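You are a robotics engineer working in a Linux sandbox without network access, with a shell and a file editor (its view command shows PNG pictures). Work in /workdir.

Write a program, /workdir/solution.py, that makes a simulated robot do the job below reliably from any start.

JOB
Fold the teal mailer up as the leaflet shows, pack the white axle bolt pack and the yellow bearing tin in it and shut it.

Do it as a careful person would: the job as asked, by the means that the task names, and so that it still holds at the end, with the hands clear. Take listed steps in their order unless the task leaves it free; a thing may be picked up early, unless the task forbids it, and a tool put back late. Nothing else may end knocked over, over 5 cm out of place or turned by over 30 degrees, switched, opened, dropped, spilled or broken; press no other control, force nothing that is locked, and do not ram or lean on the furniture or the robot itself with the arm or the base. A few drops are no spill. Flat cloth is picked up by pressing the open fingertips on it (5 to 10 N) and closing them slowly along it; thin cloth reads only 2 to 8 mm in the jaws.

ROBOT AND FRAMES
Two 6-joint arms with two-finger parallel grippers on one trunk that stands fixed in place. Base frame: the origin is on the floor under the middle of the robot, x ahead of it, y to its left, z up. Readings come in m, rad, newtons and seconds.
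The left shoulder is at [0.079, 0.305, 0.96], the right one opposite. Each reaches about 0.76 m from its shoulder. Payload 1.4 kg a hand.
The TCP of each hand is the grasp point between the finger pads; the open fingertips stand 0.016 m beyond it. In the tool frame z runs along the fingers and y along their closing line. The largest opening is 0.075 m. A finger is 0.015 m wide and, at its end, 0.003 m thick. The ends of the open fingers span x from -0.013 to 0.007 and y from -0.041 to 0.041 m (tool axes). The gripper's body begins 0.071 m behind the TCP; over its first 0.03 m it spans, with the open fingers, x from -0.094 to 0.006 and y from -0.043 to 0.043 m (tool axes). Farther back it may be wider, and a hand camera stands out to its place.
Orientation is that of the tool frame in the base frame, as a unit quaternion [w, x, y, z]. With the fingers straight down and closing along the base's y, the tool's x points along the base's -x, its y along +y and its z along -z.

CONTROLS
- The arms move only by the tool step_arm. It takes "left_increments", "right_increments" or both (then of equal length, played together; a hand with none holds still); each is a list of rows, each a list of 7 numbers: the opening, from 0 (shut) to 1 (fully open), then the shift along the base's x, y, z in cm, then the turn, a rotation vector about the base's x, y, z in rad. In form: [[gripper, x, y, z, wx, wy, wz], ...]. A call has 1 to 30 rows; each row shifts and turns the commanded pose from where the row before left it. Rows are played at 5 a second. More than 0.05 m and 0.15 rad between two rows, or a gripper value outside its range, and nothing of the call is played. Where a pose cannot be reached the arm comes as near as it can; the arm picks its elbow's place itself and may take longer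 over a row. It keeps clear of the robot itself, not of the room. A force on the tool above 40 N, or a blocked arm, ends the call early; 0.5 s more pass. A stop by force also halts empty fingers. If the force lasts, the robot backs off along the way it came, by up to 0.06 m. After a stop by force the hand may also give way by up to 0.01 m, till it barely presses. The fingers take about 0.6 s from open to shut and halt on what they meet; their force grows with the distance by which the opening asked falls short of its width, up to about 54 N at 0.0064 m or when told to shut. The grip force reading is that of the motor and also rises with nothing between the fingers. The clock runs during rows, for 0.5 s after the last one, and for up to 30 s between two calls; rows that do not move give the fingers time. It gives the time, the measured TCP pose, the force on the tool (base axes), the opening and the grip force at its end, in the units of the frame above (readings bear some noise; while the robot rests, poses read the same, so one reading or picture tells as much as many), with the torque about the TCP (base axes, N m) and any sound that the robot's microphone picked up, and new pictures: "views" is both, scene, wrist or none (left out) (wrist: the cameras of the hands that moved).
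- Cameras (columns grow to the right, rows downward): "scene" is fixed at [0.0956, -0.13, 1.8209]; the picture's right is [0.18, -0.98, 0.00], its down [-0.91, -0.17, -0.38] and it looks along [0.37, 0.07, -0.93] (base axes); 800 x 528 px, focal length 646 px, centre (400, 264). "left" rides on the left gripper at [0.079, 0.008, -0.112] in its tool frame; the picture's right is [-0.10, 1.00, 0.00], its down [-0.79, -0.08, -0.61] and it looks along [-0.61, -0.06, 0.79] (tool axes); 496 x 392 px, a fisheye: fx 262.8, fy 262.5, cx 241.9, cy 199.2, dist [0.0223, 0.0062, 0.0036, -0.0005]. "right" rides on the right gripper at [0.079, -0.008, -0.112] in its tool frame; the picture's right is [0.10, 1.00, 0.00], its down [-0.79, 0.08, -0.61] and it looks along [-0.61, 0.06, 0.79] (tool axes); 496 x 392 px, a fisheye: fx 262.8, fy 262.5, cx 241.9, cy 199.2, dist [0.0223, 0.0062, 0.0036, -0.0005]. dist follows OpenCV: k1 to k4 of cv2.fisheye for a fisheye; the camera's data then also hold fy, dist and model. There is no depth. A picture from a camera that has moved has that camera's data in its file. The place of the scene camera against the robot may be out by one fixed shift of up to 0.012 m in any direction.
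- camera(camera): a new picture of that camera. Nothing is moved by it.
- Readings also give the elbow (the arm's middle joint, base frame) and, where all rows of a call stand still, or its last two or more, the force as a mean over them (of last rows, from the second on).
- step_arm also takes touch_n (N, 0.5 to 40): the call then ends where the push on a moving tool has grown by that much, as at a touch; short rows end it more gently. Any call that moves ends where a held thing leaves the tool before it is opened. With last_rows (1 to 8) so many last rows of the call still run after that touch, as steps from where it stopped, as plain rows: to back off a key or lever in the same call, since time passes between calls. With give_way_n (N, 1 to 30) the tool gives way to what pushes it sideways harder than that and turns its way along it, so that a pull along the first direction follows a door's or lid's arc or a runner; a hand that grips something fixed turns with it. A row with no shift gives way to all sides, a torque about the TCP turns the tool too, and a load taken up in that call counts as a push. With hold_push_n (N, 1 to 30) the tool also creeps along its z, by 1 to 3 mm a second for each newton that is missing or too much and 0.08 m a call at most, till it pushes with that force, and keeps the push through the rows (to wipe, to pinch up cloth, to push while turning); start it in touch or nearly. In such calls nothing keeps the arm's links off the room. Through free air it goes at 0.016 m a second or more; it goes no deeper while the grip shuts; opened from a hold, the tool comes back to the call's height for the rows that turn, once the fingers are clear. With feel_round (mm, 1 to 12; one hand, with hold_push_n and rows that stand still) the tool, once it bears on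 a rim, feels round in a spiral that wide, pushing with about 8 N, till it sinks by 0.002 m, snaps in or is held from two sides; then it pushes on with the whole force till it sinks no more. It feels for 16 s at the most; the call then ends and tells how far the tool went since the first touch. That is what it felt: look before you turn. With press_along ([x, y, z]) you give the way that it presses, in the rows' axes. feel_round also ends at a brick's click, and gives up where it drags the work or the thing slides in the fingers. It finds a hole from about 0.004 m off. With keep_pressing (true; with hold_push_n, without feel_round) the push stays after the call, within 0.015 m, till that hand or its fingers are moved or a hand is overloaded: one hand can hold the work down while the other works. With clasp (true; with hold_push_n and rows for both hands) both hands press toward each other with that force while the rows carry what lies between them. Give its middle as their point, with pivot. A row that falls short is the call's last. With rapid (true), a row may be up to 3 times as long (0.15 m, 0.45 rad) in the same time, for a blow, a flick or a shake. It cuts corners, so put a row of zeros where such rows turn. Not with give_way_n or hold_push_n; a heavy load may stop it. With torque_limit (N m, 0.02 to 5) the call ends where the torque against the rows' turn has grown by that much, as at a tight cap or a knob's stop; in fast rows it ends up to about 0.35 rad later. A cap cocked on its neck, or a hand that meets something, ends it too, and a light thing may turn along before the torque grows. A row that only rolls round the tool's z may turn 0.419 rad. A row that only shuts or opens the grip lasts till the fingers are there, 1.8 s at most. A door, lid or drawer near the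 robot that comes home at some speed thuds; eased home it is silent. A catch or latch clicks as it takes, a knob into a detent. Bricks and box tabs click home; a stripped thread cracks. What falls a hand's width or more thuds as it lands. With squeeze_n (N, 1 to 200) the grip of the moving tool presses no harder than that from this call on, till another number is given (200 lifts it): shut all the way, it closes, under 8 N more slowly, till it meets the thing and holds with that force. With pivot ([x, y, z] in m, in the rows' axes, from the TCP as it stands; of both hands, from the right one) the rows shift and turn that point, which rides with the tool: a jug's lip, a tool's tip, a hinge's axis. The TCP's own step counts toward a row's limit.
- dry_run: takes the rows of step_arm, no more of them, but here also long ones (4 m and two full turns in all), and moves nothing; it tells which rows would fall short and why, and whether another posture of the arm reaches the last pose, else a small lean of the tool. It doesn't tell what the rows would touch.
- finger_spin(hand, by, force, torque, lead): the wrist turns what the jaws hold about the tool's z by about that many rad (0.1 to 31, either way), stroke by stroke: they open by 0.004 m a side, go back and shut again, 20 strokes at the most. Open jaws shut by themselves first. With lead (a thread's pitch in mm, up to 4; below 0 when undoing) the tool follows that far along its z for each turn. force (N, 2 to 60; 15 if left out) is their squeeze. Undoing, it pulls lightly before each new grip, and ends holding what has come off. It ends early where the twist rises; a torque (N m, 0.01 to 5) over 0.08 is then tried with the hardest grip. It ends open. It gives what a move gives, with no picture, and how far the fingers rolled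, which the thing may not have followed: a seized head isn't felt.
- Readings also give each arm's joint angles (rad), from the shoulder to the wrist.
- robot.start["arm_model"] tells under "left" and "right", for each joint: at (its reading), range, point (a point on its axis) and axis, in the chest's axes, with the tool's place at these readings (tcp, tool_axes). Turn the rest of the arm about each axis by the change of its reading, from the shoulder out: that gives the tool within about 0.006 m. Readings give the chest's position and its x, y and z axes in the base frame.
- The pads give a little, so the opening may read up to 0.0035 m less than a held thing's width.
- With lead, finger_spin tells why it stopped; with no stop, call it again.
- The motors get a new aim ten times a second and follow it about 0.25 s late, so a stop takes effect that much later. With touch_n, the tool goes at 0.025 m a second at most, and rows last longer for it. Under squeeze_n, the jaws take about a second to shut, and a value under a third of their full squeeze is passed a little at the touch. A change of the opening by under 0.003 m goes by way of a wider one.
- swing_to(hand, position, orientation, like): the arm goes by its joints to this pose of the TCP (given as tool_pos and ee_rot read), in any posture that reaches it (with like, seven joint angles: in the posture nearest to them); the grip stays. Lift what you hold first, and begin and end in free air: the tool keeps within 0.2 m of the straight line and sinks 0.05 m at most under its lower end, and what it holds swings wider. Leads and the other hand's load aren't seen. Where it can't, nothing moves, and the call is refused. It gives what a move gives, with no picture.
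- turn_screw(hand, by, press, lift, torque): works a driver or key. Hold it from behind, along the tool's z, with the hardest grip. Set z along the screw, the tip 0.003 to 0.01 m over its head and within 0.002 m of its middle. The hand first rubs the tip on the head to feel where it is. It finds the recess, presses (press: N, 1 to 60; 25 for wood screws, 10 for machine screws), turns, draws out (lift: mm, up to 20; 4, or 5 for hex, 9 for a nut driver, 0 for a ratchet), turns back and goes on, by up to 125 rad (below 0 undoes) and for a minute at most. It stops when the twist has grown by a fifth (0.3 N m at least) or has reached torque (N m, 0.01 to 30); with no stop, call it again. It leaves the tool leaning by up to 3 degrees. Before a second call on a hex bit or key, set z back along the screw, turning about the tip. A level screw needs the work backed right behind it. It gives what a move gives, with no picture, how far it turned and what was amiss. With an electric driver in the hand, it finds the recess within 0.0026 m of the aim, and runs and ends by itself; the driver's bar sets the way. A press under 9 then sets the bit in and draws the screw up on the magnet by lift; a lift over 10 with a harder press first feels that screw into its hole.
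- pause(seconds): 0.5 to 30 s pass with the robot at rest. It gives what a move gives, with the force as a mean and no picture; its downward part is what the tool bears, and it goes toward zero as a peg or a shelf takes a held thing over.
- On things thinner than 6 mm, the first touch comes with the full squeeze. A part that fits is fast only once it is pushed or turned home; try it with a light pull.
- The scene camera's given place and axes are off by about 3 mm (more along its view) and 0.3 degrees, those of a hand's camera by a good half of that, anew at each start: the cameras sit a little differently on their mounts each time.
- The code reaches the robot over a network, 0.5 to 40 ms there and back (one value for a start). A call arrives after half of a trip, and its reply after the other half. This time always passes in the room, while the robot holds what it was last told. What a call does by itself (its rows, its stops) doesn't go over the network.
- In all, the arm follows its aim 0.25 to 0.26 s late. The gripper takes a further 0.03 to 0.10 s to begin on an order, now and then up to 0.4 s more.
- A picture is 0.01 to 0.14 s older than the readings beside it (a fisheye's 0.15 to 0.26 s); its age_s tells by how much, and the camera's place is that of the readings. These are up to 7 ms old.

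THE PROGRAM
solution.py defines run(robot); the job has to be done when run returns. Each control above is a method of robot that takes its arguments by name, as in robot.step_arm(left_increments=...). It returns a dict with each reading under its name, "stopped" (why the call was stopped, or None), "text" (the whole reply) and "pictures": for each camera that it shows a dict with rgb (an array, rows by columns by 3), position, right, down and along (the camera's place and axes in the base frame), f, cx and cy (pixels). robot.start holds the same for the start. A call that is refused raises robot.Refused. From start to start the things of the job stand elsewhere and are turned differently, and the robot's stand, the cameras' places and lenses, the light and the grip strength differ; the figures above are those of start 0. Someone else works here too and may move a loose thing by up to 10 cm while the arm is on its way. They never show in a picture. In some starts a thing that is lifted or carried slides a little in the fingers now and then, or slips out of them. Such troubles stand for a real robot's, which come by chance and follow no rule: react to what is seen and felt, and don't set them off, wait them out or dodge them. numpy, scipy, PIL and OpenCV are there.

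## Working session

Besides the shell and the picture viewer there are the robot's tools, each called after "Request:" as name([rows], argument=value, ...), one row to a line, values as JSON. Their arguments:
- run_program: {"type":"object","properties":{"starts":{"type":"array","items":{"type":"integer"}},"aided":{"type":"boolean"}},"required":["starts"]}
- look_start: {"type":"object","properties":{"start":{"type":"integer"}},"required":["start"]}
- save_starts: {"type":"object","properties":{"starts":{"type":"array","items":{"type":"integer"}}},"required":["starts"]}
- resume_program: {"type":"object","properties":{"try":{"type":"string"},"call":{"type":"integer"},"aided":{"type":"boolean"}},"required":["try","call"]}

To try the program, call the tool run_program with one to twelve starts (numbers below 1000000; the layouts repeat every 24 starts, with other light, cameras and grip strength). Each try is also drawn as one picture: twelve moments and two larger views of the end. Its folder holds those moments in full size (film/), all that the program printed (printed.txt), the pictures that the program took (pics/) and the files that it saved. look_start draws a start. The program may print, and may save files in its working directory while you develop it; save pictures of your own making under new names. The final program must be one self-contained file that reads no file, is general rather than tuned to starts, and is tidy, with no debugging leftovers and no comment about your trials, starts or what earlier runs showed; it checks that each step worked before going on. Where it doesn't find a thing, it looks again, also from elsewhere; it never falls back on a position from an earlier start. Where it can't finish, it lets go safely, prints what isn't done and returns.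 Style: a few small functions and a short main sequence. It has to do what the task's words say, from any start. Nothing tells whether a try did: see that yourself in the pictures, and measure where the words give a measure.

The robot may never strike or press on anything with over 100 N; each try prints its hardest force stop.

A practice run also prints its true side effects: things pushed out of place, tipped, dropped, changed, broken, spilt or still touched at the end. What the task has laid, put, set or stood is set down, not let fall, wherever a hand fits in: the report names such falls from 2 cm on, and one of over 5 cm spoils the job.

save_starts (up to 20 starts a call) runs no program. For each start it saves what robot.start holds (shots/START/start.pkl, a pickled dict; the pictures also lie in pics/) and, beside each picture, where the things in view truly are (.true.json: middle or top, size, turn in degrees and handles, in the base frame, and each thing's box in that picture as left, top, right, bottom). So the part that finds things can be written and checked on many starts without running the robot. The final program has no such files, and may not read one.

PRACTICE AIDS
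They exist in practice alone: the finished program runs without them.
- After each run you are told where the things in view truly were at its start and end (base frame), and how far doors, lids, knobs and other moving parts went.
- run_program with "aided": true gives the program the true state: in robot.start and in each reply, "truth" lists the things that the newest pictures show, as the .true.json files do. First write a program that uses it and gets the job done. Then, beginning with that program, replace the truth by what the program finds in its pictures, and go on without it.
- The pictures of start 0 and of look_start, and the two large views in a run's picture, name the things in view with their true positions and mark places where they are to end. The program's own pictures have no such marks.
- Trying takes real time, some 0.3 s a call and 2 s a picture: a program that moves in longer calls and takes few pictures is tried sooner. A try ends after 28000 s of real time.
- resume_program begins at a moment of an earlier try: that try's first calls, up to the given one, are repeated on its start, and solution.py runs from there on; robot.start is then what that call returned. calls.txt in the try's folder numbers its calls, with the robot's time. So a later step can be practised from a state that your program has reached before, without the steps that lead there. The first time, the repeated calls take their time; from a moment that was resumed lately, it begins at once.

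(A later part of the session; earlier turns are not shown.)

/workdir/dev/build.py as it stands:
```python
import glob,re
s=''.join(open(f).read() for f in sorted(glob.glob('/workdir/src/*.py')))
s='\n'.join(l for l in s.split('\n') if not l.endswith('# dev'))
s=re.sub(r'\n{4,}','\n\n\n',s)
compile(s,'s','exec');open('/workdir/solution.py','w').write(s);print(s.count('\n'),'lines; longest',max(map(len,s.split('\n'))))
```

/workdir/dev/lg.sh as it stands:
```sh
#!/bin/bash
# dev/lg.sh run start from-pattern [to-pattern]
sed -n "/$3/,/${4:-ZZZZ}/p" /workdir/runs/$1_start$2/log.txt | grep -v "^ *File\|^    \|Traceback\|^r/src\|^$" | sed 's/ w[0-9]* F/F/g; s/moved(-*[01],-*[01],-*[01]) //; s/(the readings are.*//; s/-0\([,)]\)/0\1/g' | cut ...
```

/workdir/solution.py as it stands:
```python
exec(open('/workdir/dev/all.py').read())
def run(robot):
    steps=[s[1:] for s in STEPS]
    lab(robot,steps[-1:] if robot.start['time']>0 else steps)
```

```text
truly, parts that move: teal mailer right front ear turns from 90 (shut) to 0 (open) degrees: -0 at the start, -14.2 to 166.5 on the way, 89.9 at the end; teal mailer right wall top turns from 90 (shut) to 0 (open) degrees: 0 at the start, -0.2 to 98.1 on the way, 81.1 at the end; teal mailer right inner wall turns from 90 (shut) to 0 (open) degrees: 0 at the start, 0 to 110.9 on the way, 98.2 at the end; teal mailer right outer wall turns from 90 (shut) to 0 (open) degrees: 0 at the start, -0.1 to 90.5 on the way, 89.6 at the end; teal mailer front wall turns from 90 (shut) to 0 (open) degrees: 0 at the start, 0 to 141.6 on the way, 83.7 at the end; teal mailer right back ear turns from 90 (shut) to 0 (open) degrees: 0 at the start, -27.8 to 147.4 on the way, 89.6 at the end; teal mailer back wall turns from 90 (shut) to 0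 (open) degrees: -0 at the start, -0 to 148 on the way, 91.3 at the end; teal mailer left front ear turns from 90 (shut) to 0 (open) degrees: -0 at the start, -14.2 to 157.8 on the way, 89.5 at the end
done 371

start 38: the program ran to its end; ended at 767 s after 399 calls; force stops 0; side effects: none; picture: runs/059_start38/film.png
truly, at the start (base frame, m): teal mailer middle [0.456, -0.012, 0.741], turned 130.0 degrees; white axle bolt pack middle [0.491, -0.299, 0.751], turned 10.0 degrees; teal mailer inside top [0.453, -0.015, 0.743], turned 130.0 degrees; yellow bearing tin middle [0.502, 0.314, 0.75], turned -117.0 degrees; teal mailer right inner wall middle [0.332, 0.136, 0.741], turned to 0.0 degrees (shut 90.0, open 0.0); teal mailer right wall top middle [0.353, 0.111, 0.741], turned to 0.0 degrees (shut 90.0, open 0.0); teal mailer right outer wall middle [0.374, 0.086, 0.741], turned to 0.0 degrees (shut 90.0, open 0.0); teal mailer right back ear middle [0.309, 0.024, 0.741], turned to 0.0 degrees (shut 90.0, open 0.0); teal mailer right front ear middle [0.446, 0.139, 0.741], turned to -0.0 degrees (shut 90.0, open 0.0); teal mailer right lid wing middle [0.247, -0.046, 0.741], turned to 0.0 degrees (shut 90.0, open 0.0); teal mailer back wall middle [0.387, -0.071, 0.741], turned to -0.0 degrees (shut 90.0, open 0.0); teal mailer front wall middle [0.526, 0.046, 0.741], turned to 0.0 degrees (shut 90.0, open 0.0); teal mailer lid middle [0.319, -0.128, 0.741], turned to -0.0 degrees (shut 90.0, open 0.0); teal mailer left lid wing middle [0.388, -0.212, 0.741], turned to 0.0 degrees (shut 90.0, open 0.0); teal mailer tuck flap middle [0.253, -0.184, 0.741], turned to -0.0 degrees (shut 90.0, open 0.0); teal mailer left outer wall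 middle [0.539, -0.11, 0.741], turned to 0.0 degrees (shut 90.0, open 0.0)
truly, at the end (base frame, m): teal mailer middle [0.382, 0.042, 0.741], turned -118.0 degrees; white axle bolt pack middle [0.371, 0.007, 0.754], turned -27.0 degrees; yellow bearing tin middle [0.408, 0.069, 0.753], turned -155.0 degrees; teal mailer right wall top middle [0.337, -0.042, 0.8], turned to 90.6 degrees (shut 90.0, open 0.0); teal mailer left wall top middle [0.426, 0.127, 0.801], turned to 87.3 degrees (shut 90.0, open 0.0); teal mailer right front ear middle [0.305, -0.025, 0.772], turned to 89.5 degrees (shut 90.0, open 0.0); teal mailer right outer wall middle [0.336, -0.045, 0.771], turned to 89.5 degrees (shut 90.0, open 0.0); teal mailer right lid wing middle [0.341, -0.034, 0.776], turned to 91.0 degrees (shut 90.0, open 0.0); teal mailer right inner wall middle [0.339, -0.038, 0.771], turned to 88.7 degrees (shut 90.0, open 0.0); teal mailer left front ear middle [0.393, 0.144, 0.772], turned to 89.5 degrees (shut 90.0, open 0.0); teal mailer left outer wall middle [0.427, 0.13, 0.771], turned to 89.5 degrees (shut 90.0, open 0.0); teal mailer left lid wing middle [0.422, 0.12, 0.776], turned to 89.0 degrees (shut 90.0, open 0.0); teal mailer left inner wall middle [0.424, 0.123, 0.772], turned to 92.0 degrees (shut 90.0, open 0.0); teal mailer lid middle [0.382, 0.042, 0.798], turned to 90.9 degrees (shut 90.0, open 0.0); teal mailer tuck flap middle [0.329, 0.07, 0.77], turned to 88.5 degrees (shut 90.0, open 0.0); teal mailer front wall middle [0.325, 0.072, 0.771], turned to 84.6 degrees (shut 90.0, open 0.0)
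truly, parts that move: teal mailer right inner wall turns from 90 (shut) to 0 (open) degrees: 0 at the start, 0 to 110.8 on the way, 88.7 at the end; teal mailer right wall top turns from 90 (shut) to 0 (open) degrees: 0 at the start, -0.2 to 97.8 on the way, 90.6 at the end; teal mailer right outer wall turns from 90 (shut) to 0 (open) degrees: 0 at the start, 0 to 90.5 on the way, 89.5 at the end; teal mailer right back ear turns from 90 (shut) to 0 (open) degrees: 0 at the start, -29.6 to 151.4 on the way, 89.5 at the end; teal mailer right front ear turns from 90 (shut) to 0 (open) degrees: -0 at the start, -14.2 to 159.9 on the way, 89.5 at the end; teal mailer right lid wing turns from 90 (shut) to 0 (open) degrees: 0 at the start, 0 to 155.7 on the way, 91 at the end; teal mailer back wall turns from 90 (shut) to 0 (open) degrees: -0 at the start, -0.1 to 148.5 on the way, 91.3 at the end; teal mailer front wall turns from 90 (shut) to 0 (open) degrees: 0 at the start, 0 to 141.6 on the way, 84.6 at the end
done 399

start 39: the program ran to its end; ended at 783 s after 409 calls; force stops 0; side effects: none; picture: runs/059_start39/film.png
truly, at the start (base frame, m): teal mailer middle [0.555, 0.056, 0.741], turned 57.0 degrees; white axle bolt pack middle [0.411, -0.368, 0.751], turned 22.0 degrees; teal mailer inside top [0.552, 0.059, 0.743], turned 57.0 degrees; yellow bearing tin middle [0.419, 0.319, 0.75], turned 92.0 degrees; teal mailer left lid wing middle [0.343, 0.066, 0.741], turned to 0.0 degrees (shut 90.0, open 0.0); teal mailer tuck flap middle [0.333, 0.203, 0.741], turned to -0.0 degrees (shut 90.0, open 0.0); teal mailer lid middle [0.404, 0.156, 0.741], turned to -0.0 degrees (shut 90.0, open 0.0); teal mailer left back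 ear middle [0.413, 0.004, 0.741], turned to 0.0 degrees (shut 90.0, open 0.0); teal mailer back wall middle [0.479, 0.107, 0.741], turned to -0.0 degrees (shut 90.0, open 0.0); teal mailer right lid wing middle [0.463, 0.247, 0.741], turned to 0.0 degrees (shut 90.0, open 0.0); teal mailer left outer wall middle [0.485, -0.051, 0.741], turned to 0.0 degrees (shut 90.0, open 0.0); teal mailer right back ear middle [0.548, 0.208, 0.741], turned to 0.0 degrees (shut 90.0, open 0.0); teal mailer left wall top middle [0.467, -0.078, 0.741], turned to 0.0 degrees (shut 90.0, open 0.0); teal mailer left inner wall middle [0.449, -0.105, 0.741], turned to 0.0 degrees (shut 90.0, open 0.0); teal mailer right outer wall middle [0.626, 0.163, 0.741], turned to 0.0 degrees (shut 90.0, open 0.0); teal mailer left front ear middle [0.563, -0.095, 0.741], turned to -0.0 degrees (shut 90.0, open 0.0)
truly, at the end (base frame, m): teal mailer middle [0.411, 0.036, 0.741], turned -117.0 degrees; white axle bolt pack middle [0.401, 0.003, 0.754], turned -27.0 degrees; yellow bearing tin middle [0.432, 0.064, 0.753], turned 52.0 degrees; teal mailer right wall top middle [0.368, -0.049, 0.801], turned to 90.1 degrees (shut 90.0, open 0.0); teal mailer left wall top middle [0.455, 0.12, 0.8], turned to 91.5 degrees (shut 90.0, open 0.0); teal mailer right front ear middle [0.335, -0.032, 0.772], turned to 89.5 degrees (shut 90.0, open 0.0); teal mailer right outer wall middle [0.366, -0.052, 0.771], turned to 89.5 degrees (shut 90.0, open 0.0); teal mailer right lid wing middle [0.372, -0.04, 0.776], turned to 93.4 degrees (shut 90.0, open 0.0); teal mailer right inner wall middle [0.369, -0.045, 0.771], turned to 89.2 degrees (shut 90.0, open 0.0); teal mailer left front ear middle [0.422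, 0.137, 0.772], turned to 89.5 degrees (shut 90.0, open 0.0); teal mailer left outer wall middle [0.457, 0.123, 0.771], turned to 89.5 degrees (shut 90.0, open 0.0); teal mailer left lid wing middle [0.451, 0.113, 0.776], turned to 89.7 degrees (shut 90.0, open 0.0); teal mailer left inner wall middle [0.453, 0.117, 0.771], turned to 87.8 degrees (shut 90.0, open 0.0); teal mailer lid middle [0.412, 0.036, 0.798], turned to 90.9 degrees (shut 90.0, open 0.0); teal mailer tuck flap middle [0.359, 0.063, 0.77], turned to 88.5 degrees (shut 90.0, open 0.0); teal mailer front wall middle [0.354, 0.065, 0.771], turned to 84.7 degrees (shut 90.0, open 0.0)
truly, parts that move: teal mailer left lid wing turns from 90 (shut) to 0 (open) degrees: 0 at the start, -0.2 to 151 on the way, 89.7 at the end; teal mailer tuck flap turns from 90 (shut) to 0 (open) degrees: -0 at the start, -1.5 to 111.2 on the way, 88.5 at the end; teal mailer lid turns from 90 (shut) to 0 (open) degrees: -0 at the start, -2 to 90.9 on the way, 90.9 at the end; teal mailer left back ear turns from 90 (shut) to 0 (open) degrees: 0 at the start, -29.4 to 160 on the way, 89.5 at the end; teal mailer back wall turns from 90 (shut) to 0 (open) degrees: -0 at the start, -0.1 to 148.4 on the way, 91.3 at the end; teal mailer right lid wing turns from 90 (shut) to 0 (open) degrees: 0 at the start, -0.2 to 156.9 on the way, 93.4 at the end; teal mailer left outer wall turns from 90 (shut) to 0 (open) degrees: 0 at the start, 0 to 90.5 on the way, 89.5 at the end; teal mailer right back ear turns from 90 (shut) to 0 (open) degrees: 0 at the start, -29.4 to 153.3 on the way, 89.5 at the end
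done 409

start 40: the program ran to its end; ended at 719 s after 373 calls; force stops 0; side effects: none; picture: runs/059_start40/film.png
truly, at the start (base frame, m): teal mailer middle [0.415, -0.007, 0.741], turned -91.0 degrees; white axle bolt pack middle [0.531, -0.309, 0.751], turned -92.0 degrees; teal mailer inside top [0.419, -0.007, 0.743], turned -91.0 degrees; yellow bearing tin middle [0.55, 0.238, 0.75], turned 142.0 degrees; teal mailer left inner wall middle [0.418, 0.187, 0.741], turned to 0.0 degrees (shut 90.0, open 0.0); teal mailer left wall top middle [0.417, 0.154, 0.741], turned to 0.0 degrees (shut 90.0, open 0.0); teal mailer left front ear middle [0.327, 0.117, 0.741], turned to -0.0 degrees (shut 90.0, open 0.0); teal mailer left outer wall middle [0.417, 0.121, 0.741], turned to 0.0 degrees (shut 90.0, open 0.0); paste pot middle [0.576, -0.485, 0.761], turned -100.0 degrees; teal mailer right inner wall middle [0.412, -0.2, 0.741], turned to 0.0 degrees (shut 90.0, open 0.0); teal mailer right wall top middle [0.412, -0.167, 0.741], turned to 0.0 degrees (shut 90.0, open 0.0); teal mailer right front ear middle [0.323, -0.127, 0.741], turned to -0.0 degrees (shut 90.0, open 0.0); teal mailer left back ear middle [0.506, 0.114, 0.741], turned to 0.0 degrees (shut 90.0, open 0.0)
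truly, at the end (base frame, m): teal mailer middle [0.387, 0.041, 0.741], turned -118.0 degrees; white axle bolt pack middle [0.374, 0.007, 0.754], turned -27.0 degrees; yellow bearing tin middle [0.413, 0.069, 0.753], turned 111.0 degrees; teal mailer right wall top middle [0.343, -0.043, 0.8], turned to 91.5 degrees (shut 90.0, open 0.0); teal mailer left wall top middle [0.432, 0.125, 0.801], turned to 76.4 degrees (shut 90.0, open 0.0); teal mailer right front ear middle [0.31, -0.026, 0.772], turned to 89.5 degrees (shut 90.0, open 0.0); teal mailer right outer wall middle [0.341, -0.046, 0.771], turned to 89.5 degrees (shut 90.0, open 0.0); teal mailer right lid wing middle [0.347, -0.035, 0.776], turned to 91.8 degrees (shut 90.0, open 0.0); teal mailer right inner wall middle [0.344, -0.04, 0.771], turned to 87.8 degrees (shut 90.0, open 0.0); teal mailer left front ear middle [0.4, 0.142, 0.772], turned to 89.5 degrees (shut 90.0, open 0.0); teal mailer left outer wall middle [0.434, 0.128, 0.771], turned to 89.7 degrees (shut 90.0, open 0.0); teal mailer left inner wall middle [0.43, 0.122, 0.773], turned to 102.7 degrees (shut 90.0, open 0.0); teal mailer left lid wing middle [0.428, 0.118, 0.776], turned to 90.3 degrees (shut 90.0, open 0.0); teal mailer lid middle [0.388, 0.041, 0.798], turned to 91.0 degrees (shut 90.0, open 0.0); teal mailer tuck flap middle [0.335, 0.069, 0.77], turned to 88.4 degrees (shut 90.0, open 0.0); teal mailer front wall middle [0.331, 0.071, 0.771], turned to 84.7 degrees (shut 90.0, open 0.0)
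truly, parts that move: teal mailer left inner wall turns from 90 (shut) to 0 (open) degrees: 0 at the start, 0 to 113 on the way, 102.7 at the end; teal mailer left wall top turns from 90 (shut) to 0 (open) degrees: 0 at the start, -0.3 to 97.9 on the way, 76.4 at the end; teal mailer left front ear turns from 90 (shut) to 0 (open) degrees: -0 at the start, -21.2 to 155.5 on the way, 89.5 at the end; teal mailer left outer wall turns from 90 (shut) to 0 (open) degrees: 0 at the start, -0.6 to 90.5 on the way, 89.7 at the end; teal mailer right inner wall turns from 90 (shut) to 0 (open) degrees: 0 at the start, 0 to 108.5 on the way, 87.8 at the end; teal mailer right wall top turns from 90 (shut) to 0 (open) degrees: 0 at the start, -0.2 to 94 on the way, 91.5 at the end; teal mailer right front ear turns from 90 (shut) to 0 (open) degrees: -0 at the start, -21.2 to 162.5 on the way, 89.5 at the end; teal mailer left back ear turns from 90 (shut) to 0 (open) degrees: 0 at the start, -33.6 to 161 on the way, 89.6 at the end
done 373

start 41: the program ran to its end; ended at 758 s after 395 calls; force stops 1, the hardest at 40 N; side effects: none; picture: runs/059_start41/film.png
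truly, at the start (base frame, m): teal mailer middle [0.435, -0.026, 0.741], turned -84.0 degrees; white axle bolt pack middle [0.382, -0.457, 0.751], turned 125.0 degrees; teal mailer inside top [0.439, -0.026, 0.743], turned -84.0 degrees; yellow bearing tin middle [0.396, 0.294, 0.75], turned -65.0 degrees; teal mailer left front ear middle [0.333, 0.085, 0.741], turned to -0.0 degrees (shut 90.0, open 0.0); teal mailer right front ear middle [0.36, -0.158, 0.741], turned to -0.0 degrees (shut 90.0, open 0.0); teal mailer front wall middle [0.345, -0.036, 0.741], turned to 0.0 degrees (shut 90.0, open 0.0); teal mailer left outer wall middle [0.421, 0.101, 0.741], turned to 0.0 degrees (shut 90.0, open 0.0); teal mailer left wall top middle [0.418, 0.134, 0.741], turned to 0.0 degrees (shut 90.0, open 0.0); teal mailer left inner wall middle [0.414, 0.166, 0.741], turned to 0.0 degrees (shut 90.0, open 0.0); teal mailer right outer wall middle [0.45, -0.153, 0.741], turned to 0.0 degrees (shut 90.0, open 0.0); teal mailer right wall top middle [0.453, -0.186, 0.741], turned to 0.0 degrees (shut 90.0, open 0.0); teal mailer right inner wall middle [0.457, -0.218, 0.741], turned to 0.0 degrees (shut 90.0, open 0.0); teal mailer left back ear middle [0.511, 0.105, 0.741], turned to 0.0 degrees (shut 90.0, open 0.0); teal mailer right back ear middle [0.538, -0.138, 0.741], turned to 0.0 degrees (shut 90.0, open 0.0); teal mailer back wall middle [0.526, -0.016, 0.741], turned to -0.0 degrees (shut 90.0, open 0.0)
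truly, at the end (base frame, m): teal mailer middle [0.396, 0.036, 0.741], turned -117.0 degrees; white axle bolt pack middle [0.366, 0.01, 0.754], turned 153.0 degrees; yellow bearing tin middle [0.412, 0.064, 0.753], turned -100.0 degrees; teal mailer right wall top middle [0.352, -0.049, 0.801], turned to 85.2 degrees (shut 90.0, open 0.0); teal mailer left wall top middle [0.439, 0.121, 0.802], turned to 73.1 degrees (shut 90.0, open 0.0); teal mailer right lid wing middle [0.353, -0.04, 0.788], turned to 91.7 degrees (shut 90.0, open 0.0); teal mailer right front ear middle [0.319, -0.032, 0.772], turned to 89.9 degrees (shut 90.0, open 0.0); teal mailer right outer wall middle [0.351, -0.052, 0.771], turned to 89.6 degrees (shut 90.0, open 0.0); teal mailer right inner wall middle [0.354, -0.046, 0.772], turned to 94.1 degrees (shut 90.0, open 0.0); teal mailer left lid wing middle [0.431, 0.113, 0.788], turned to 94.4 degrees (shut 90.0, open 0.0); teal mailer left front ear middle [0.405, 0.137, 0.772], turned to 89.6 degrees (shut 90.0, open 0.0); teal mailer left outer wall middle [0.44, 0.124, 0.771], turned to 89.8 degrees (shut 90.0, open 0.0); teal mailer left inner wall middle [0.437, 0.117, 0.773], turned to 105.9 degrees (shut 90.0, open 0.0); teal mailer lid middle [0.396, 0.035, 0.809], turned to 80.4 degrees (shut 90.0, open 0.0); teal mailer tuck flap middle [0.342, 0.063, 0.792], turned to 95.3 degrees (shut 90.0, open 0.0); teal mailer front wall middle [0.338, 0.065, 0.771], turned to 84.0 degrees (shut 90.0, open 0.0)
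truly, parts that move: teal mailer left front ear turns from 90 (shut) to 0 (open) degrees: -0 at the start, -22.9 to 160.3 on the way, 89.6 at the end; teal mailer right front ear turns from 90 (shut) to 0 (open) degrees: -0 at the start, -22.9 to 159.7 on the way, 89.9 at the end; teal mailer front wall turns from 90 (shut) to 0 (open) degrees: 0 at the start, 0 to 144.5 on the way, 84 at the end; teal mailer left outer wall turns from 90 (shut) to 0 (open) degrees: 0 at the start, 0 to 90.5 on the way, 89.8 at the end; teal mailer left wall top turns from 90 (shut) to 0 (open) degrees: 0 at the start, -0.4 to 94.8 on the way, 73.1 at the end; teal mailer left inner wall turns from 90 (shut) to 0 (open) degrees: 0 at the start, 0 to 119.9 on the way, 105.9 at the end; teal mailer right outer wall turns from 90 (shut) to 0 (open) degrees: 0 at the start, 0 to 90.6 on the way, 89.6 at the end; teal mailer right wall top turns from 90 (shut) to 0 (open) degrees: 0 at the start, -0.3 to 89.2 on the way, 85.2 at the end
done 395

start 42: the program ran to its end; ended at 768 s after 403 calls; force stops 2, the hardest at 40 N; side effects: none; picture: runs/059_start42/film.png
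truly, at the start (base frame, m): teal mailer middle [0.503, 0.051, 0.741], turned -138.0 degrees; white axle bolt pack middle [0.458, -0.333, 0.751], turned 113.0 degrees; teal mailer inside top [0.505, 0.048, 0.743], turned -138.0 degrees; yellow bearing tin middle [0.553, 0.285, 0.75], turned -50.0 degrees; teal mailer right inner wall middle [0.359, -0.079, 0.741], turned to 0.0 degrees (shut 90.0, open 0.0); teal mailer right wall top middle [0.383, -0.057, 0.741], turned to 0.0 degrees (shut 90.0, open 0.0); teal mailer right outer wall middle [0.408, -0.035, 0.741], turned to 0.0 degrees (shut 90.0, open 0.0); teal mailer right back ear middle [0.472, -0.098, 0.741], turned to 0.0 degrees (shut 90.0, open 0.0); teal mailer right front ear middle [0.352, 0.036, 0.741], turned to -0.0 degrees (shut 90.0, open 0.0); teal mailer right lid wing middle [0.544, -0.157, 0.741], turned to 0.0 degrees (shut 90.0, open 0.0); teal mailer back wall middle [0.564, -0.017, 0.741], turned to -0.0 degrees (shut 90.0, open 0.0); teal mailer front wall middle [0.442, 0.118, 0.741], turned to 0.0 degrees (shut 90.0, open 0.0); teal mailer lid middle [0.624, -0.083, 0.741], turned to -0.0 degrees (shut 90.0, open 0.0); teal mailer tuck flap middle [0.681, -0.147, 0.741], turned to -0.0 degrees (shut 90.0, open 0.0); teal mailer left front ear middle [0.534, 0.199, 0.741], turned to -0.0 degrees (shut 90.0, open 0.0)
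truly, at the end (base frame, m): teal mailer middle [0.404, 0.037, 0.741], turned -116.0 degrees; white axle bolt pack middle [0.392, 0.002, 0.754], turned 155.0 degrees; yellow bearing tin middle [0.421, 0.065, 0.753], turned -85.0 degrees; teal mailer left wall top middle [0.445, 0.123, 0.801], turned to 84.0 degrees (shut 90.0, open 0.0); teal mailer right wall top middle [0.362, -0.049, 0.801], turned to 83.0 degrees (shut 90.0, open 0.0); teal mailer right front ear middle [0.329, -0.032, 0.772], turned to 89.7 degrees (shut 90.0, open 0.0); teal mailer left front ear middle [0.412, 0.139, 0.772], turned to 89.8 degrees (shut 90.0, open 0.0); teal mailer right outer wall middle [0.361, -0.052, 0.771], turned to 89.6 degrees (shut 90.0, open 0.0); teal mailer left outer wall middle [0.447, 0.126, 0.771], turned to 89.6 degrees (shut 90.0, open 0.0); teal mailer right inner wall middle [0.364, -0.045, 0.772], turned to 96.3 degrees (shut 90.0, open 0.0); teal mailer right lid wing middle [0.366, -0.041, 0.776], turned to 91.3 degrees (shut 90.0, open 0.0); teal mailer left inner wall middle [0.444, 0.119, 0.772], turned to 95.3 degrees (shut 90.0, open 0.0); teal mailer left lid wing middle [0.441, 0.114, 0.776], turned to 94.4 degrees (shut 90.0, open 0.0); teal mailer lid middle [0.404, 0.037, 0.798], turned to 90.9 degrees (shut 90.0, open 0.0); teal mailer tuck flap middle [0.351, 0.063, 0.77], turned to 88.5 degrees (shut 90.0, open 0.0); teal mailer front wall middle [0.346, 0.065, 0.771], turned to 84.0 degrees (shut 90.0, open 0.0)
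truly, parts that move: teal mailer right inner wall turns from 90 (shut) to 0 (open) degrees: 0 at the start, 0 to 112.2 on the way, 96.3 at the end; teal mailer right wall top turns from 90 (shut) to 0 (open) degrees: 0 at the start, -0.3 to 85 on the way, 83 at the end; teal mailer right outer wall turns from 90 (shut) to 0 (open) degrees: 0 at the start, -0.1 to 90.6 on the way, 89.6 at the end; teal mailer right back ear turns from 90 (shut) to 0 (open) degrees: 0 at the start, -34 to 156.1 on the way, 89.6 at the end; teal mailer right front ear turns from 90 (shut) to 0 (open) degrees: -0 at the start, -21.3 to 162.9 on the way, 89.7 at the end; teal mailer right lid wing turns from 90 (shut) to 0 (open) degrees: 0 at the start, 0 to 153.2 on the way, 91.3 at the end; teal mailer back wall turns from 90 (shut) to 0 (open) degrees: -0 at the start, -0.2 to 149.5 on the way, 91.3 at the end; teal mailer front wall turns from 90 (shut) to 0 (open) degrees: 0 at the start, 0 to 143.9 on the way, 84 at the end
done 403

start 43: the program ran to its end; ended at 787 s after 406 calls; force stops 0; side effects: none; picture: runs/059_start43/film.png
truly, at the start (base frame, m): teal mailer middle [0.441, -0.072, 0.741], turned 31.0 degrees; white axle bolt pack middle [0.31, -0.31, 0.751], turned 17.0 degrees; teal mailer inside top [0.439, -0.068, 0.743], turned 31.0 degrees; yellow bearing tin middle [0.486, 0.287, 0.75], turned -128.0 degrees; teal mailer lid middle [0.348, 0.082, 0.741], turned to -0.0 degrees (shut 90.0, open 0.0); teal mailer tuck flap middle [0.303, 0.155, 0.741], turned to -0.0 degrees (shut 90.0, open 0.0); teal mailer left lid wing middle [0.254, 0.027, 0.741], turned to 0.0 degrees (shut 90.0, open 0.0); teal mailer back wall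 middle [0.394, 0.006, 0.741], turned to -0.0 degrees (shut 90.0, open 0.0); teal mailer right lid wing middle [0.44, 0.14, 0.741], turned to 0.0 degrees (shut 90.0, open 0.0); teal mailer left back ear middle [0.29, -0.059, 0.741], turned to 0.0 degrees (shut 90.0, open 0.0); teal mailer left wall top middle [0.304, -0.156, 0.741], turned to 0.0 degrees (shut 90.0, open 0.0); teal mailer left outer wall middle [0.332, -0.138, 0.741], turned to 0.0 degrees (shut 90.0, open 0.0); teal mailer left inner wall middle [0.277, -0.172, 0.741], turned to 0.0 degrees (shut 90.0, open 0.0); teal mailer right back ear middle [0.499, 0.068, 0.741], turned to 0.0 degrees (shut 90.0, open 0.0); teal mailer left front ear middle [0.384, -0.212, 0.741], turned to -0.0 degrees (shut 90.0, open 0.0); teal mailer right outer wall middle [0.551, -0.005, 0.741], turned to 0.0 degrees (shut 90.0, open 0.0)
truly, at the end (base frame, m): teal mailer middle [0.385, 0.04, 0.741], turned -118.0 degrees; white axle bolt pack middle [0.375, 0.007, 0.754], turned -28.0 degrees; yellow bearing tin middle [0.405, 0.075, 0.753], turned -165.0 degrees; teal mailer right wall top middle [0.34, -0.044, 0.801], turned to 86.4 degrees (shut 90.0, open 0.0); teal mailer left wall top middle [0.43, 0.124, 0.8], turned to 91.6 degrees (shut 90.0, open 0.0); teal mailer right front ear middle [0.308, -0.026, 0.772], turned to 89.5 degrees (shut 90.0, open 0.0); teal mailer right outer wall middle [0.339, -0.046, 0.771], turned to 89.5 degrees (shut 90.0, open 0.0); teal mailer left front ear middle [0.398, 0.142, 0.772], turned to 89.5 degrees (shut 90.0, open 0.0); teal mailer right lid wing middle [0.344, -0.036, 0.776], turned to 91.0 degrees (shut 90.0, open 0.0); teal mailer right inner wall middle [0.342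, -0.04, 0.772], turned to 92.8 degrees (shut 90.0, open 0.0); teal mailer left outer wall middle [0.432, 0.127, 0.771], turned to 89.5 degrees (shut 90.0, open 0.0); teal mailer left lid wing middle [0.426, 0.117, 0.776], turned to 90.6 degrees (shut 90.0, open 0.0); teal mailer left inner wall middle [0.429, 0.121, 0.771], turned to 87.7 degrees (shut 90.0, open 0.0); teal mailer lid middle [0.386, 0.04, 0.798], turned to 90.9 degrees (shut 90.0, open 0.0); teal mailer tuck flap middle [0.333, 0.068, 0.77], turned to 88.5 degrees (shut 90.0, open 0.0); teal mailer front wall middle [0.329, 0.071, 0.771], turned to 84.7 degrees (shut 90.0, open 0.0)
truly, parts that move: teal mailer lid turns from 90 (shut) to 0 (open) degrees: -0 at the start, -1.3 to 90.9 on the way, 90.9 at the end; teal mailer tuck flap turns from 90 (shut) to 0 (open) degrees: -0 at the start, -1.5 to 122.3 on the way, 88.5 at the end; teal mailer left lid wing turns from 90 (shut) to 0 (open) degrees: 0 at the start, -0.6 to 154.4 on the way, 90.6 at the end; teal mailer back wall turns from 90 (shut) to 0 (open) degrees: -0 at the start, -0 to 148.6 on the way, 91.3 at the end; teal mailer right lid wing turns from 90 (shut) to 0 (open) degrees: 0 at the start, 0 to 154.5 on the way, 91 at the end; teal mailer left back ear turns from 90 (shut) to 0 (open) degrees: 0 at the start, -30.1 to 156.1 on the way, 89.5 at the end; teal mailer left wall top turns from 90 (shut) to 0 (open) degrees: 0 at the start, -0.3 to 98.6 on the way, 91.6 at the end; teal mailer left outer wall turns from 90 (shut) to 0 (open) degrees: 0 at the start, 0 to 90.5 on the way, 89.5 at the end
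done 406

start 45: the program ran to its end; ended at 756 s after 394 calls; force stops 0; side effects: none; picture: runs/059_start45/film.png
truly, at the start (base frame, m): teal mailer middle [0.376, -0.039, 0.741], turned -112.0 degrees; white axle bolt pack middle [0.619, -0.283, 0.751], turned 136.0 degrees; teal mailer inside top [0.38, -0.041, 0.743], turned -112.0 degrees; yellow bearing tin middle [0.493, 0.261, 0.75], turned 113.0 degrees; paste pot middle [0.576, -0.485, 0.761], turned -100.0 degrees; teal mailer right inner wall middle [0.305, -0.219, 0.741], turned to 0.0 degrees (shut 90.0, open 0.0); teal mailer left front ear middle [0.338, 0.108, 0.741], turned to -0.0 degrees (shut 90.0, open 0.0); teal mailer right wall top middle [0.317, -0.189, 0.741], turned to 0.0 degrees (shut 90.0, open 0.0); lube dropper middle [0.676, -0.49, 0.779], turned 90.0 degrees; teal mailer left inner wall middle [0.447, 0.14, 0.741], turned to 0.0 degrees (shut 90.0, open 0.0); teal mailer right back ear middle [0.414, -0.186, 0.741], turned to 0.0 degrees (shut 90.0, open 0.0); teal mailer left wall top middle [0.435, 0.11, 0.741], turned to 0.0 degrees (shut 90.0, open 0.0); teal mailer right outer wall middle [0.329, -0.158, 0.741], turned to 0.0 degrees (shut 90.0, open 0.0); teal mailer right lid wing middle [0.505, -0.207, 0.741], turned to 0.0 degrees (shut 90.0, open 0.0); teal mailer left outer wall middle [0.423, 0.08, 0.741], turned to 0.0 degrees (shut 90.0, open 0.0)
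truly, at the end (base frame, m): teal mailer middle [0.388, 0.035, 0.741], turned -116.0 degrees; white axle bolt pack middle [0.373, 0.001, 0.754], turned 153.0 degrees; yellow bearing tin middle [0.404, 0.065, 0.753], turned 82.0 degrees; teal mailer right wall top middle [0.347, -0.051, 0.801], turned to 85.5 degrees (shut 90.0, open 0.0); teal mailer left wall top middle [0.429, 0.121, 0.801], turned to 85.1 degrees (shut 90.0, open 0.0); teal mailer right front ear middle [0.314, -0.034, 0.772], turned to 89.7 degrees (shut 90.0, open 0.0); teal mailer left front ear middle [0.396, 0.137, 0.772], turned to 89.6 degrees (shut 90.0, open 0.0); teal mailer right outer wall middle [0.346, -0.054, 0.771], turned to 89.5 degrees (shut 90.0, open 0.0); teal mailer left outer wall middle [0.431, 0.124, 0.771], turned to 89.5 degrees (shut 90.0, open 0.0); teal mailer right lid wing middle [0.351, -0.043, 0.776], turned to 91.4 degrees (shut 90.0, open 0.0); teal mailer right inner wall middle [0.349, -0.047, 0.772], turned to 93.8 degrees (shut 90.0, open 0.0); teal mailer left inner wall middle [0.428, 0.118, 0.772], turned to 94.2 degrees (shut 90.0, open 0.0); teal mailer left lid wing middle [0.425, 0.113, 0.776], turned to 92.2 degrees (shut 90.0, open 0.0); teal mailer lid middle [0.389, 0.035, 0.798], turned to 90.9 degrees (shut 90.0, open 0.0); teal mailer tuck flap middle [0.335, 0.061, 0.77], turned to 88.5 degrees (shut 90.0, open 0.0); teal mailer front wall middle [0.33, 0.063, 0.771], turned to 84.1 degrees (shut 90.0, open 0.0)
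truly, parts that move: teal mailer right inner wall turns from 90 (shut) to 0 (open) degrees: 0 at the start, 0 to 111.1 on the way, 93.8 at the end; teal mailer left front ear turns from 90 (shut) to 0 (open) degrees: -0 at the start, -22.3 to 162.8 on the way, 89.6 at the end; teal mailer right wall top turns from 90 (shut) to 0 (open) degrees: 0 at the start, -0.3 to 97.8 on the way, 85.5 at the end; teal mailer left inner wall turns from 90 (shut) to 0 (open) degrees: 0 at the start, 0 to 110.9 on the way, 94.2 at the end; teal mailer right back ear turns from 90 (shut) to 0 (open) degrees: 0 at the start, -27.4 to 159.4 on the way, 89.5 at the end; teal mailer left wall top turns from 90 (shut) to 0 (open) degrees: 0 at the start, -0.5 to 92.8 on the way, 85.1 at the end; teal mailer right outer wall turns from 90 (shut) to 0 (open) degrees: 0 at the start, 0 to 90.6 on the way, 89.5 at the end; teal mailer right lid wing turns from 90 (shut) to 0 (open) degrees: 0 at the start, -0.6 to 153.5 on the way, 91.4 at the end
done 394
```

```bash
cd /workdir; python3 dev/build.py >/dev/null; W=190 dev/lg.sh 059 41 "== stow white"; cat dev/sides.py
```

```text
== stow white axle bolt pack from call 264 place [415. -12. -93.]
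#269 t522 at w [ 396. -502.   -2.]: r[495,8,9]F[0,0,-1]
  look273 s 0.89 box(2,-3,0) 
  look276 s 0.87 box(2,-3,0) 
#278 t534 down: r[40,8,16]F[-1,2,-5]
#281 t538 packed [422. -52.   0.]: r[41,8,119]F[0,0,0]
== stow yellow bearing tin from call 282 place [415. -12. -93.]
#291 t551 at y [574. 390.   2.]: l[-406,147,19]F[1,0,-1]
  look295 s 0.90 box(2,-3,0) 
  look298 s 0.87 box(2,-3,0) 
#300 t564 down: l[-29,13,22]F[-1,0,-3]
#303 t567 packed [426.  18.  -4.]: l[-31,12,129]F[0,0,1]
== fold_wings from call 304 place [415. -12. -93.]
  look307 r 0.91 box(2,-2,0) front:86(85)
  look313 r 0.88 moved(1,3,-1) box(-3,0,0) front:87(86)
  look314 s 0.83 box(-2,-1,0) back:88(90) lid:2(0)
#318 t589 turned: l[-80,45,143]F[5,0,-1] r[47,-61,32]F[-1,3,-15] box(-1,1,-1) lw=106 lid=0 back~90 tuck=-1
#322 t608 curled: l[-48,51,141]F[3,2,-1] box(-1,1,-1) lw=160 lid=-1 back=90 tuck=0
  look326 l 0.85 moved(1,6,0) box(-2,-5,0) lw:96(95) lid:3(-1)
  look335 l 0.82 moved(0,-2,0) box(-2,-3,0) front:88(86)
  look341 l 0.78 moved(-3,6,0) box(2,0,0) front:88(86)
  look342 s 0.88 box(2,0,0) back:88(90) lid:2(-1)
#346 t644 turned: l[-36,-62,37]F[1,1,-12] r[82,43,134]F[-4,1,-1] box(1,1,1) rw=106 lid=0 back~90 tuck=0
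#350 t664 curled: r[61,52,130]F[-3,2,-1] box(1,2,1) rw=154 lid=-0 back=90 tuck=0
  look354 r 0.81 moved(0,9,1) box(1,-7,0) rw:85(92) lid:1(-1)
#361 t695 turned: l[-37,-70,37]F[0,1,-11] r[61,48,184]F[-2,1,-3] box(1,-7,0) tuck=92 lid=-3 back=90
#363 t700 free: l[-38,-70,37]F[-1,1,-11] r[172,-37,198]F[1,-2,-1] box(1,-7,0) tuck~92 lid=2 back=90
  look366 r 0.87 box(0,-7,0) tuck:57(54) lid:1(2)
  look372 l 0.82 moved(-1,4,1) box(2,-1,-1) front:88(86)
== shut from call 376 place [ 402.   39. -115.]
  look377 r 0.92 moved(0,2,0) box(2,-1,-1) back:90(90?) lid:1(1) tuck:57(54)
#380 t724 pressed: r[33,7,166]F[-2,3,-4] box(2,-1,-1) tuck=107 lid=14
#381 t726 pinched [0. 0. 0.]: r[31,8,164]F[1,-1,-4]
  look383 l 0.81 box(1,-2,0) tuck:115(115) lid:13(11)
#385 t733 in: r[28,-49,61]F[0,-1,-4] box(2,-1,0) tuck=116 lid=74 back=91 front=87 lw=94 rw=92
#387 t735 upright: r[32,-11,78]F[0,0,-5] box(5,-8,-1) tuck=95 lid=80 back=91 front=84 lw=94 rw=92
#391 t755 shut: r[31,-45,134]F[0,0,1] box(5,-7,-1) tuck=95 lid=80 back~91 front=84 lw=94 rw=92
#394 t758 end: box(5,-7,-1) lfe=90 rfe=90 front=84 lo=90 lt=73 li=106 ro=90 rt=85 ri=94 lbe~90 rbe~90 back~91 lw=94 lid=80 rw=92 tuck=95
  look395 r 0.87 moved(1,-2,-1) box(4,-4,0) lid:82(80) front:89(84)
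import re,sys,glob
for d in sorted(sum([glob.glob(f'/workdir/runs/{r}_start*') for r in sys.argv[1:]],[])):
    L=open(d+'/log.txt').read();out=d.split('/')[-1].replace('_start','/').ljust(7)
    for h in ('right','left'):
        m=re.search(f'== build_side {h}(.*?)(==|$)',L,re.S)
        if not m: continue
        t=m.group(1);r=re.search(r'rolled: .\[(-?\d+),(-?\d+),(-?\d+)\].*?box\((-?\d+),(-?\d+),(-?\d+).*?t=(\d+) .i=(\d+).*?back.(\d+) front.(\d+)',t)
        if not r: continue
        c=t.find('click');n=len(re.findall('seat ',t[:c])) if c>0 else -1
        s=re.findall(r'seat -\d+.*?t=(\d+) ',t);e=re.search(r'side:.*?'+h[0]+r't.(\d+)',t);g=r.groups()
        out+=f"| {h[0]} tip u{abs(int(g[0]))} z{g[2]} box{int(g[3]):4d},{int(g[4]):3d} t{g[6]:>3} i{g[7]:>3} b{g[8]} f{g[9]} click@{n} {'/'.join(s)}>{e and e.group(1)} ".ljust(68)
    print(out)
```

```bash
cd /workdir; for s in 27 36 37 38 39 40 41 42 43 45; do echo "--- $s"; grep -h "side:\|end:" runs/059_start$s/log.txt | sed 's/.*box//' | grep -o "\(rt\|lt\)[=~][0-9]*" | tr '\n' ' '; echo; grep -h "stop\|force" runs/059_start$s/log.txt | grep -v "left the tool" | cut -c1-150; done
```

```text
--- 27
rt=83 rt=83 lt=89 rt=84 lt=89 
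--- 36
rt=83 lt=83 rt=83 lt=83 rt=84 
--- 37
rt=81 rt=81 lt=75 rt=81 lt=75 
--- 38
rt=91 rt=91 lt=87 rt=91 lt=87 
--- 39
rt=91 lt=92 rt=90 lt=92 rt=90 
--- 40
rt=92 lt=76 rt=92 lt=76 rt=92 
--- 41
rt=85 lt=73 rt=85 lt=73 rt=85 
  | 196 stopped in row 5 (right hand): the force on the tool passed its limit at 40 N (the readings are from after the stop); the commande
--- 42
rt=83 rt=83 lt=84 rt=83 lt=84 
  | 85 stopped in row 3 (right hand): the force on the tool passed its limit at 40 N (the readings are from after the stop); the commande
  | 204 stopped in row 5 (right hand): the force on the tool passed its limit at 40 N (the readings are from after the stop); the commande
--- 43
rt=86 lt=92 rt=86 lt=92 rt=86 
--- 45
rt=86 rt=86 lt=85 rt=86 lt=85 
```

```bash
cd /workdir; python3 dev/sides.py 057 059; for s in 37 40 41; do echo "--- $s"; W=175 dev/lg.sh 059 $s "== build_side left" "== stow" | tail -n 17; done
```

```text
057/10 | r tip u67 z29 box -11, -3 t 98 i 61 b86 f88 click@1 84/94>92      | l tip u67 z23 box   9,  0 t 93 i 68 b90 f87 click@1 82/94>92      
057/11 | r tip u70 z27 box -11,  0 t 97 i 64 b86 f87 click@1 84/94>92      | l tip u71 z28 box   6,  5 t 98 i 61 b91 f87 click@1 84/94>90      
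057/12 | r tip u68 z26 box -13, -3 t 89 i 74 b85 f88 click@1 84/93>90      | l tip u71 z28 box   6,  4 t 98 i 63 b90 f86 click@1 85/94>90      
057/16 | r tip u65 z27 box -24, -1 t 71 i 93 b86 f92 click@-1 66/64/65/65>40 
057/17 | r tip u66 z32 box -14, -3 t 99 i 60 b86 f88 click@1 88/94>85      | l tip u71 z28 box   6,  4 t 98 i 62 b90 f86 click@1 89/94>85      
057/18 | r tip u67 z27 box -13, -6 t 98 i 62 b86 f88 click@1 81/84>83      | l tip u71 z28 box   6,  4 t 97 i 64 b86 f87 click@1 81/93>88      
057/20 | r tip u64 z28 box -14,  1 t 99 i 60 b86 f88 click@1 86/94>92      | l tip u71 z27 box   8,  3 t 98 i 61 b89 f87 click@1 84/94>92      
057/21 | r tip u66 z32 box -15, -2 t 99 i 60 b87 f88 click@1 88/94>81      | l tip u70 z28 box   8,  4 t 98 i 60 b89 f86 click@1 86/94>82      
057/22 | r tip u72 z27 box  -9,  0 t 86 i 79 b86 f88 click@1 81/93>90      | l tip u73 z23 box   3,  4 t 93 i 68 b89 f86 click@1 81/91>88      
057/23 | r tip u66 z25 box -11, -1 t 95 i 64 b87 f88 click@1 83/94>92      | l tip u73 z26 box   4,  5 t 93 i 67 b88 f86 click@1 84/94>87      
057/7  | r tip u66 z28 box -10,  3 t 96 i 63 b87 f88 click@1 81/84>83      | l tip u68 z29 box  14,  1 t 98 i 62 b90 f87 click@1 82/85>84      
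057/9  | r tip u67 z27 box -14, -4 t 94 i 66 b86 f88 click@1 82/94>92      | l tip u72 z23 box   7,  5 t 86 i 80 b87 f86 click@1 82/94>90      
059/27 | r tip u64 z33 box -16, -9 t 98 i 61 b86 f88 click@1 85/94>83      | l tip u67 z26 box   7, -1 t 94 i 66 b91 f88 click@1 86/94>89      
059/36 | r tip u65 z29 box -17, -2 t 98 i 61 b86 f88 click@1 81/84>83      | l tip u72 z25 box   7,  7 t 86 i 80 b89 f86 click@1 81/84>83      
059/37 | r tip u70 z31 box -11, -2 t 98 i 62 b86 f88 click@1 85/94>81      | l tip u73 z27 box   5, -1 t 98 i 62 b91 f86 click@1 83/94>75      
059/38 | r tip u65 z30 box -17, -6 t 98 i 61 b86 f88 click@1 82/93>91      | l tip u71 z27 box   7,  1 t 88 i 77 b89 f87 click@1 83/94>87      
059/39 | r tip u64 z28 box -15, -2 t 98 i 61 b86 f88 click@1 84/94>91      | l tip u70 z30 box   9,  3 t 99 i 59 b90 f87 click@1 83/94>92      
059/40 | r tip u67 z25 box -15,  5 t 94 i 66 b87 f88 click@1 85/94>92      | l tip u73 z28 box   3,  2 t 98 i 62 b91 f87 click@1 84/91>76      
059/41 | r tip u72 z25 box  -8, -3 t 89 i 73 b86 f87 click@1 81/86>85      | l tip u67 z33 box  11,  5 t 95 i 65 b91 f85 click@1 82/91>73      
059/42 | r tip u75 z22 box  -4, -3 t 78 i 89 b86 f87 click@1 81/85>83      | l tip u68 z28 box  11,  4 t 93 i 68 b90 f85 click@1 83/93>84      
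059/43 | r tip u71 z27 box -10, -1 t 88 i 74 b86 f88 click@1 81/87>86      | l tip u68 z27 box  10,  2 t 99 i 60 b90 f86 click@1 83/94>92      
059/45 | r tip u67 z28 box -12, -5 t 97 i 63 b86 f88 click@1 82/86>86      | l tip u68 z25 box   9,  4 t 93 i 68 b90 f87 click@1 81/86>85      
--- 37
#208 t398 held: l[-62,-44,22]F[1,-2,0] box(0,0,-1,t2,z2) front=87 lfe=158
  look211 l 0.87 box(0,-1,0,t2,z2) lfe:89(94) front:86(86)
#215 t423 held: l[-60,46,28]F[0,2,0] box(-1,0,0,t1,z2) back=86 lbe=162
  look218 l 0.79 box(-1,0,-1,t1,z2) lbe:99(97) back:87(86?)
#222 t435 ears: l[-197,4,77]F[-1,-3,4] r[45,-63,33]F[-2,2,-15] box(-1,0,-1) rfe=90 rt=81 ri=98 ro=90 front=85 rbe~90 back=91 lfe=94 rw~12 lbe=95
#226 t442 down: l[-197,-16,10]F[2,-1,1] r[49,-65,33]F[-5,3,-18] box(5,-1,-1) lo=10 lt=6 li=6 lfe=94 lbe=95 back=91 front=86
#228 t447 up: l[-60,-25,94]F[1,2,-4] box(5,-1,-1) lo=90 lt=34 li=13 lfe=94 lbe=95 back~91 front=86
#231 t454 rolled: l[-73,-18,27]F[1,0,-2] box(5,-1,-1) lo=89 lt=98 li=62 lfe=90 lbe=90 back=91 front=86
#232 t455 seat -8: l[-85,-17,29]F[4,3,-4]
  | 233 heard: click, click
#234 t457 seat -16: l[-85,-18,27]F[10,5,-9] box(5,0,-2) lo=90 lt=83 li=98
#235 t460 seat 4: l[-86,-18,29]F[-6,-1,-5]
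  | 236 heard: click, click
#237 t463 seat -20: l[-85,-18,25]F[12,4,-14] box(5,0,-2) lo=90 lt=94 li=86
#242 t470 side: box(5,0,-2) rfe=90 rt=81 ri=98 ro=90 front~86 rbe~90 back~91 lfe=90 rw=12 lo=90 lt=75 li=104 lbe=90
  look243 l 0.90 moved(5,3,-1) box(0,-3,-1) front:86(86?) back:88(91?)
== stow white axle bolt pack from call 243 place [437.  -3. -91.]
--- 40
#208 t403 held: l[-61,-43,24]F[1,-2,1] box(-2,5,0,t1,z2) front=87 lfe=156
  look211 l 0.92 box(-1,4,0,t1,z2) lfe:96(93) front:87(87)
#215 t429 held: l[-61,45,29]F[1,2,-1] box(-2,5,0,t1,z1) back=86 lbe=161
  look218 l 0.87 box(-2,4,0,t1,z1) lbe:96(96) back:86(86?)
#222 t441 ears: l[-197,4,79]F[-1,-2,2] r[44,-63,27]F[-3,1,-20] box(-2,4,0) lfe=93 ri=88 rt=92 rfe=90 lbe=93 front=86 ro=90 rbe=90 back~86 rw~10
#226 t448 down: l[-197,-13,13]F[3,-1,0] r[49,-65,27]F[-8,4,-22] box(4,2,-1) lo=9 lt=7 li=6 lfe=93 lbe=93 back=91 front=86
#228 t453 up: l[-63,-25,93]F[2,1,-3] box(4,2,-1) lo=90 lt=29 li=13 lfe=93 lbe=93 back=91 front=87
#230 t460 rolled: l[-73,-20,28]F[2,2,-1] box(3,2,-1) lo=89 lt=98 li=62 lfe=90 lbe=90 back=91 front=87
#231 t461 seat -8: l[-83,-20,29]F[5,2,-4]
  | 232 heard: click, click
#233 t463 seat -16: l[-82,-22,25]F[11,3,-8] box(4,3,-2) lo=90 lt=84 li=96
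#234 t466 seat 4: l[-85,-19,30]F[-4,1,-6]
  | 235 left hand out of reach, approached as far as the arm can: row 9 (row 9: the arm would meet the other arm; short by 0.005 m and 0.0
#236 t468 seat -20: l[-82,-22,24]F[11,4,-11] box(3,3,-2) lo=90 lt=91 li=89
#242 t477 side: box(3,3,-2) li=103 lt=76 lfe=90 lo=90 ri=88 rt=92 rfe=90 lbe=90 front=86 ro=90 rbe~90 back~91 rw=10
  look244 l 0.89 moved(6,4,-1) box(-4,0,-1) front:87(86) back:88(91?)
== stow white axle bolt pack from call 244 place [404.  -7. -92.]
--- 41
#229 t440 held: l[-54,-41,27]F[0,-2,0] box(2,2,-1,t2,z3) front=86 lfe=160
  look232 l 0.87 box(2,1,0,t2,z3) lfe:95(96) front:85(86)
#236 t466 held: l[-53,53,34]F[2,1,-1] box(1,1,1,t2,z3) back=86 lbe=172
  look239 l 0.72 box(0,0,1,t2,z2) lbe:105(103) back:87(86?)
#243 t478 ears: l[-190,8,80]F[0,-2,2] r[44,-63,28]F[-3,2,-20] box(0,0,1) lfe=96 rfe=90 front=84 ro=90 rt=85 ri=94 lbe=88 rbe~90 back=91 rw~13
#247 t485 down: l[-191,-8,17]F[4,-2,0] r[54,-60,28]F[-10,4,-21] box(13,5,-1) lo=11 lt=7 li=6 lfe=96 lbe=88 back=91 front=84
#249 t490 up: l[-53,-21,97]F[2,1,-4] box(12,5,-1) lo=90 lt=33 li=13 lfe=96 lbe=92 back~91 front=85
#252 t497 rolled: l[-67,-14,33]F[1,1,-2] box(11,5,-1,t1,z1) lo=89 lt=95 li=65 lfe=90 lbe=90 back=91 front=85
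#253 t499 seat -8: l[-78,-14,33]F[5,3,-4]
  | 254 heard: click, click
#255 t501 seat -16: l[-78,-15,32]F[10,2,-8] box(12,5,-1) lo=90 lt=82 li=98
#256 t504 seat 4: l[-80,-14,35]F[-3,-1,-5]
  | 257 heard: click, click
#258 t506 seat -20: l[-78,-15,30]F[11,1,-12] box(11,6,-1) lo=90 lt=91 li=90
#263 t514 side: box(10,6,-1) lfe=90 rfe=90 front=85 lo=90 lt=73 li=106 ro=90 rt=85 ri=94 lbe=90 rbe~90 back~90 rw=13
  look264 l 0.91 moved(8,9,-1) box(2,-3,0) front:85(85) back:88(90?)
== stow white axle bolt pack from call 264 place [415. -12. -93.]
```

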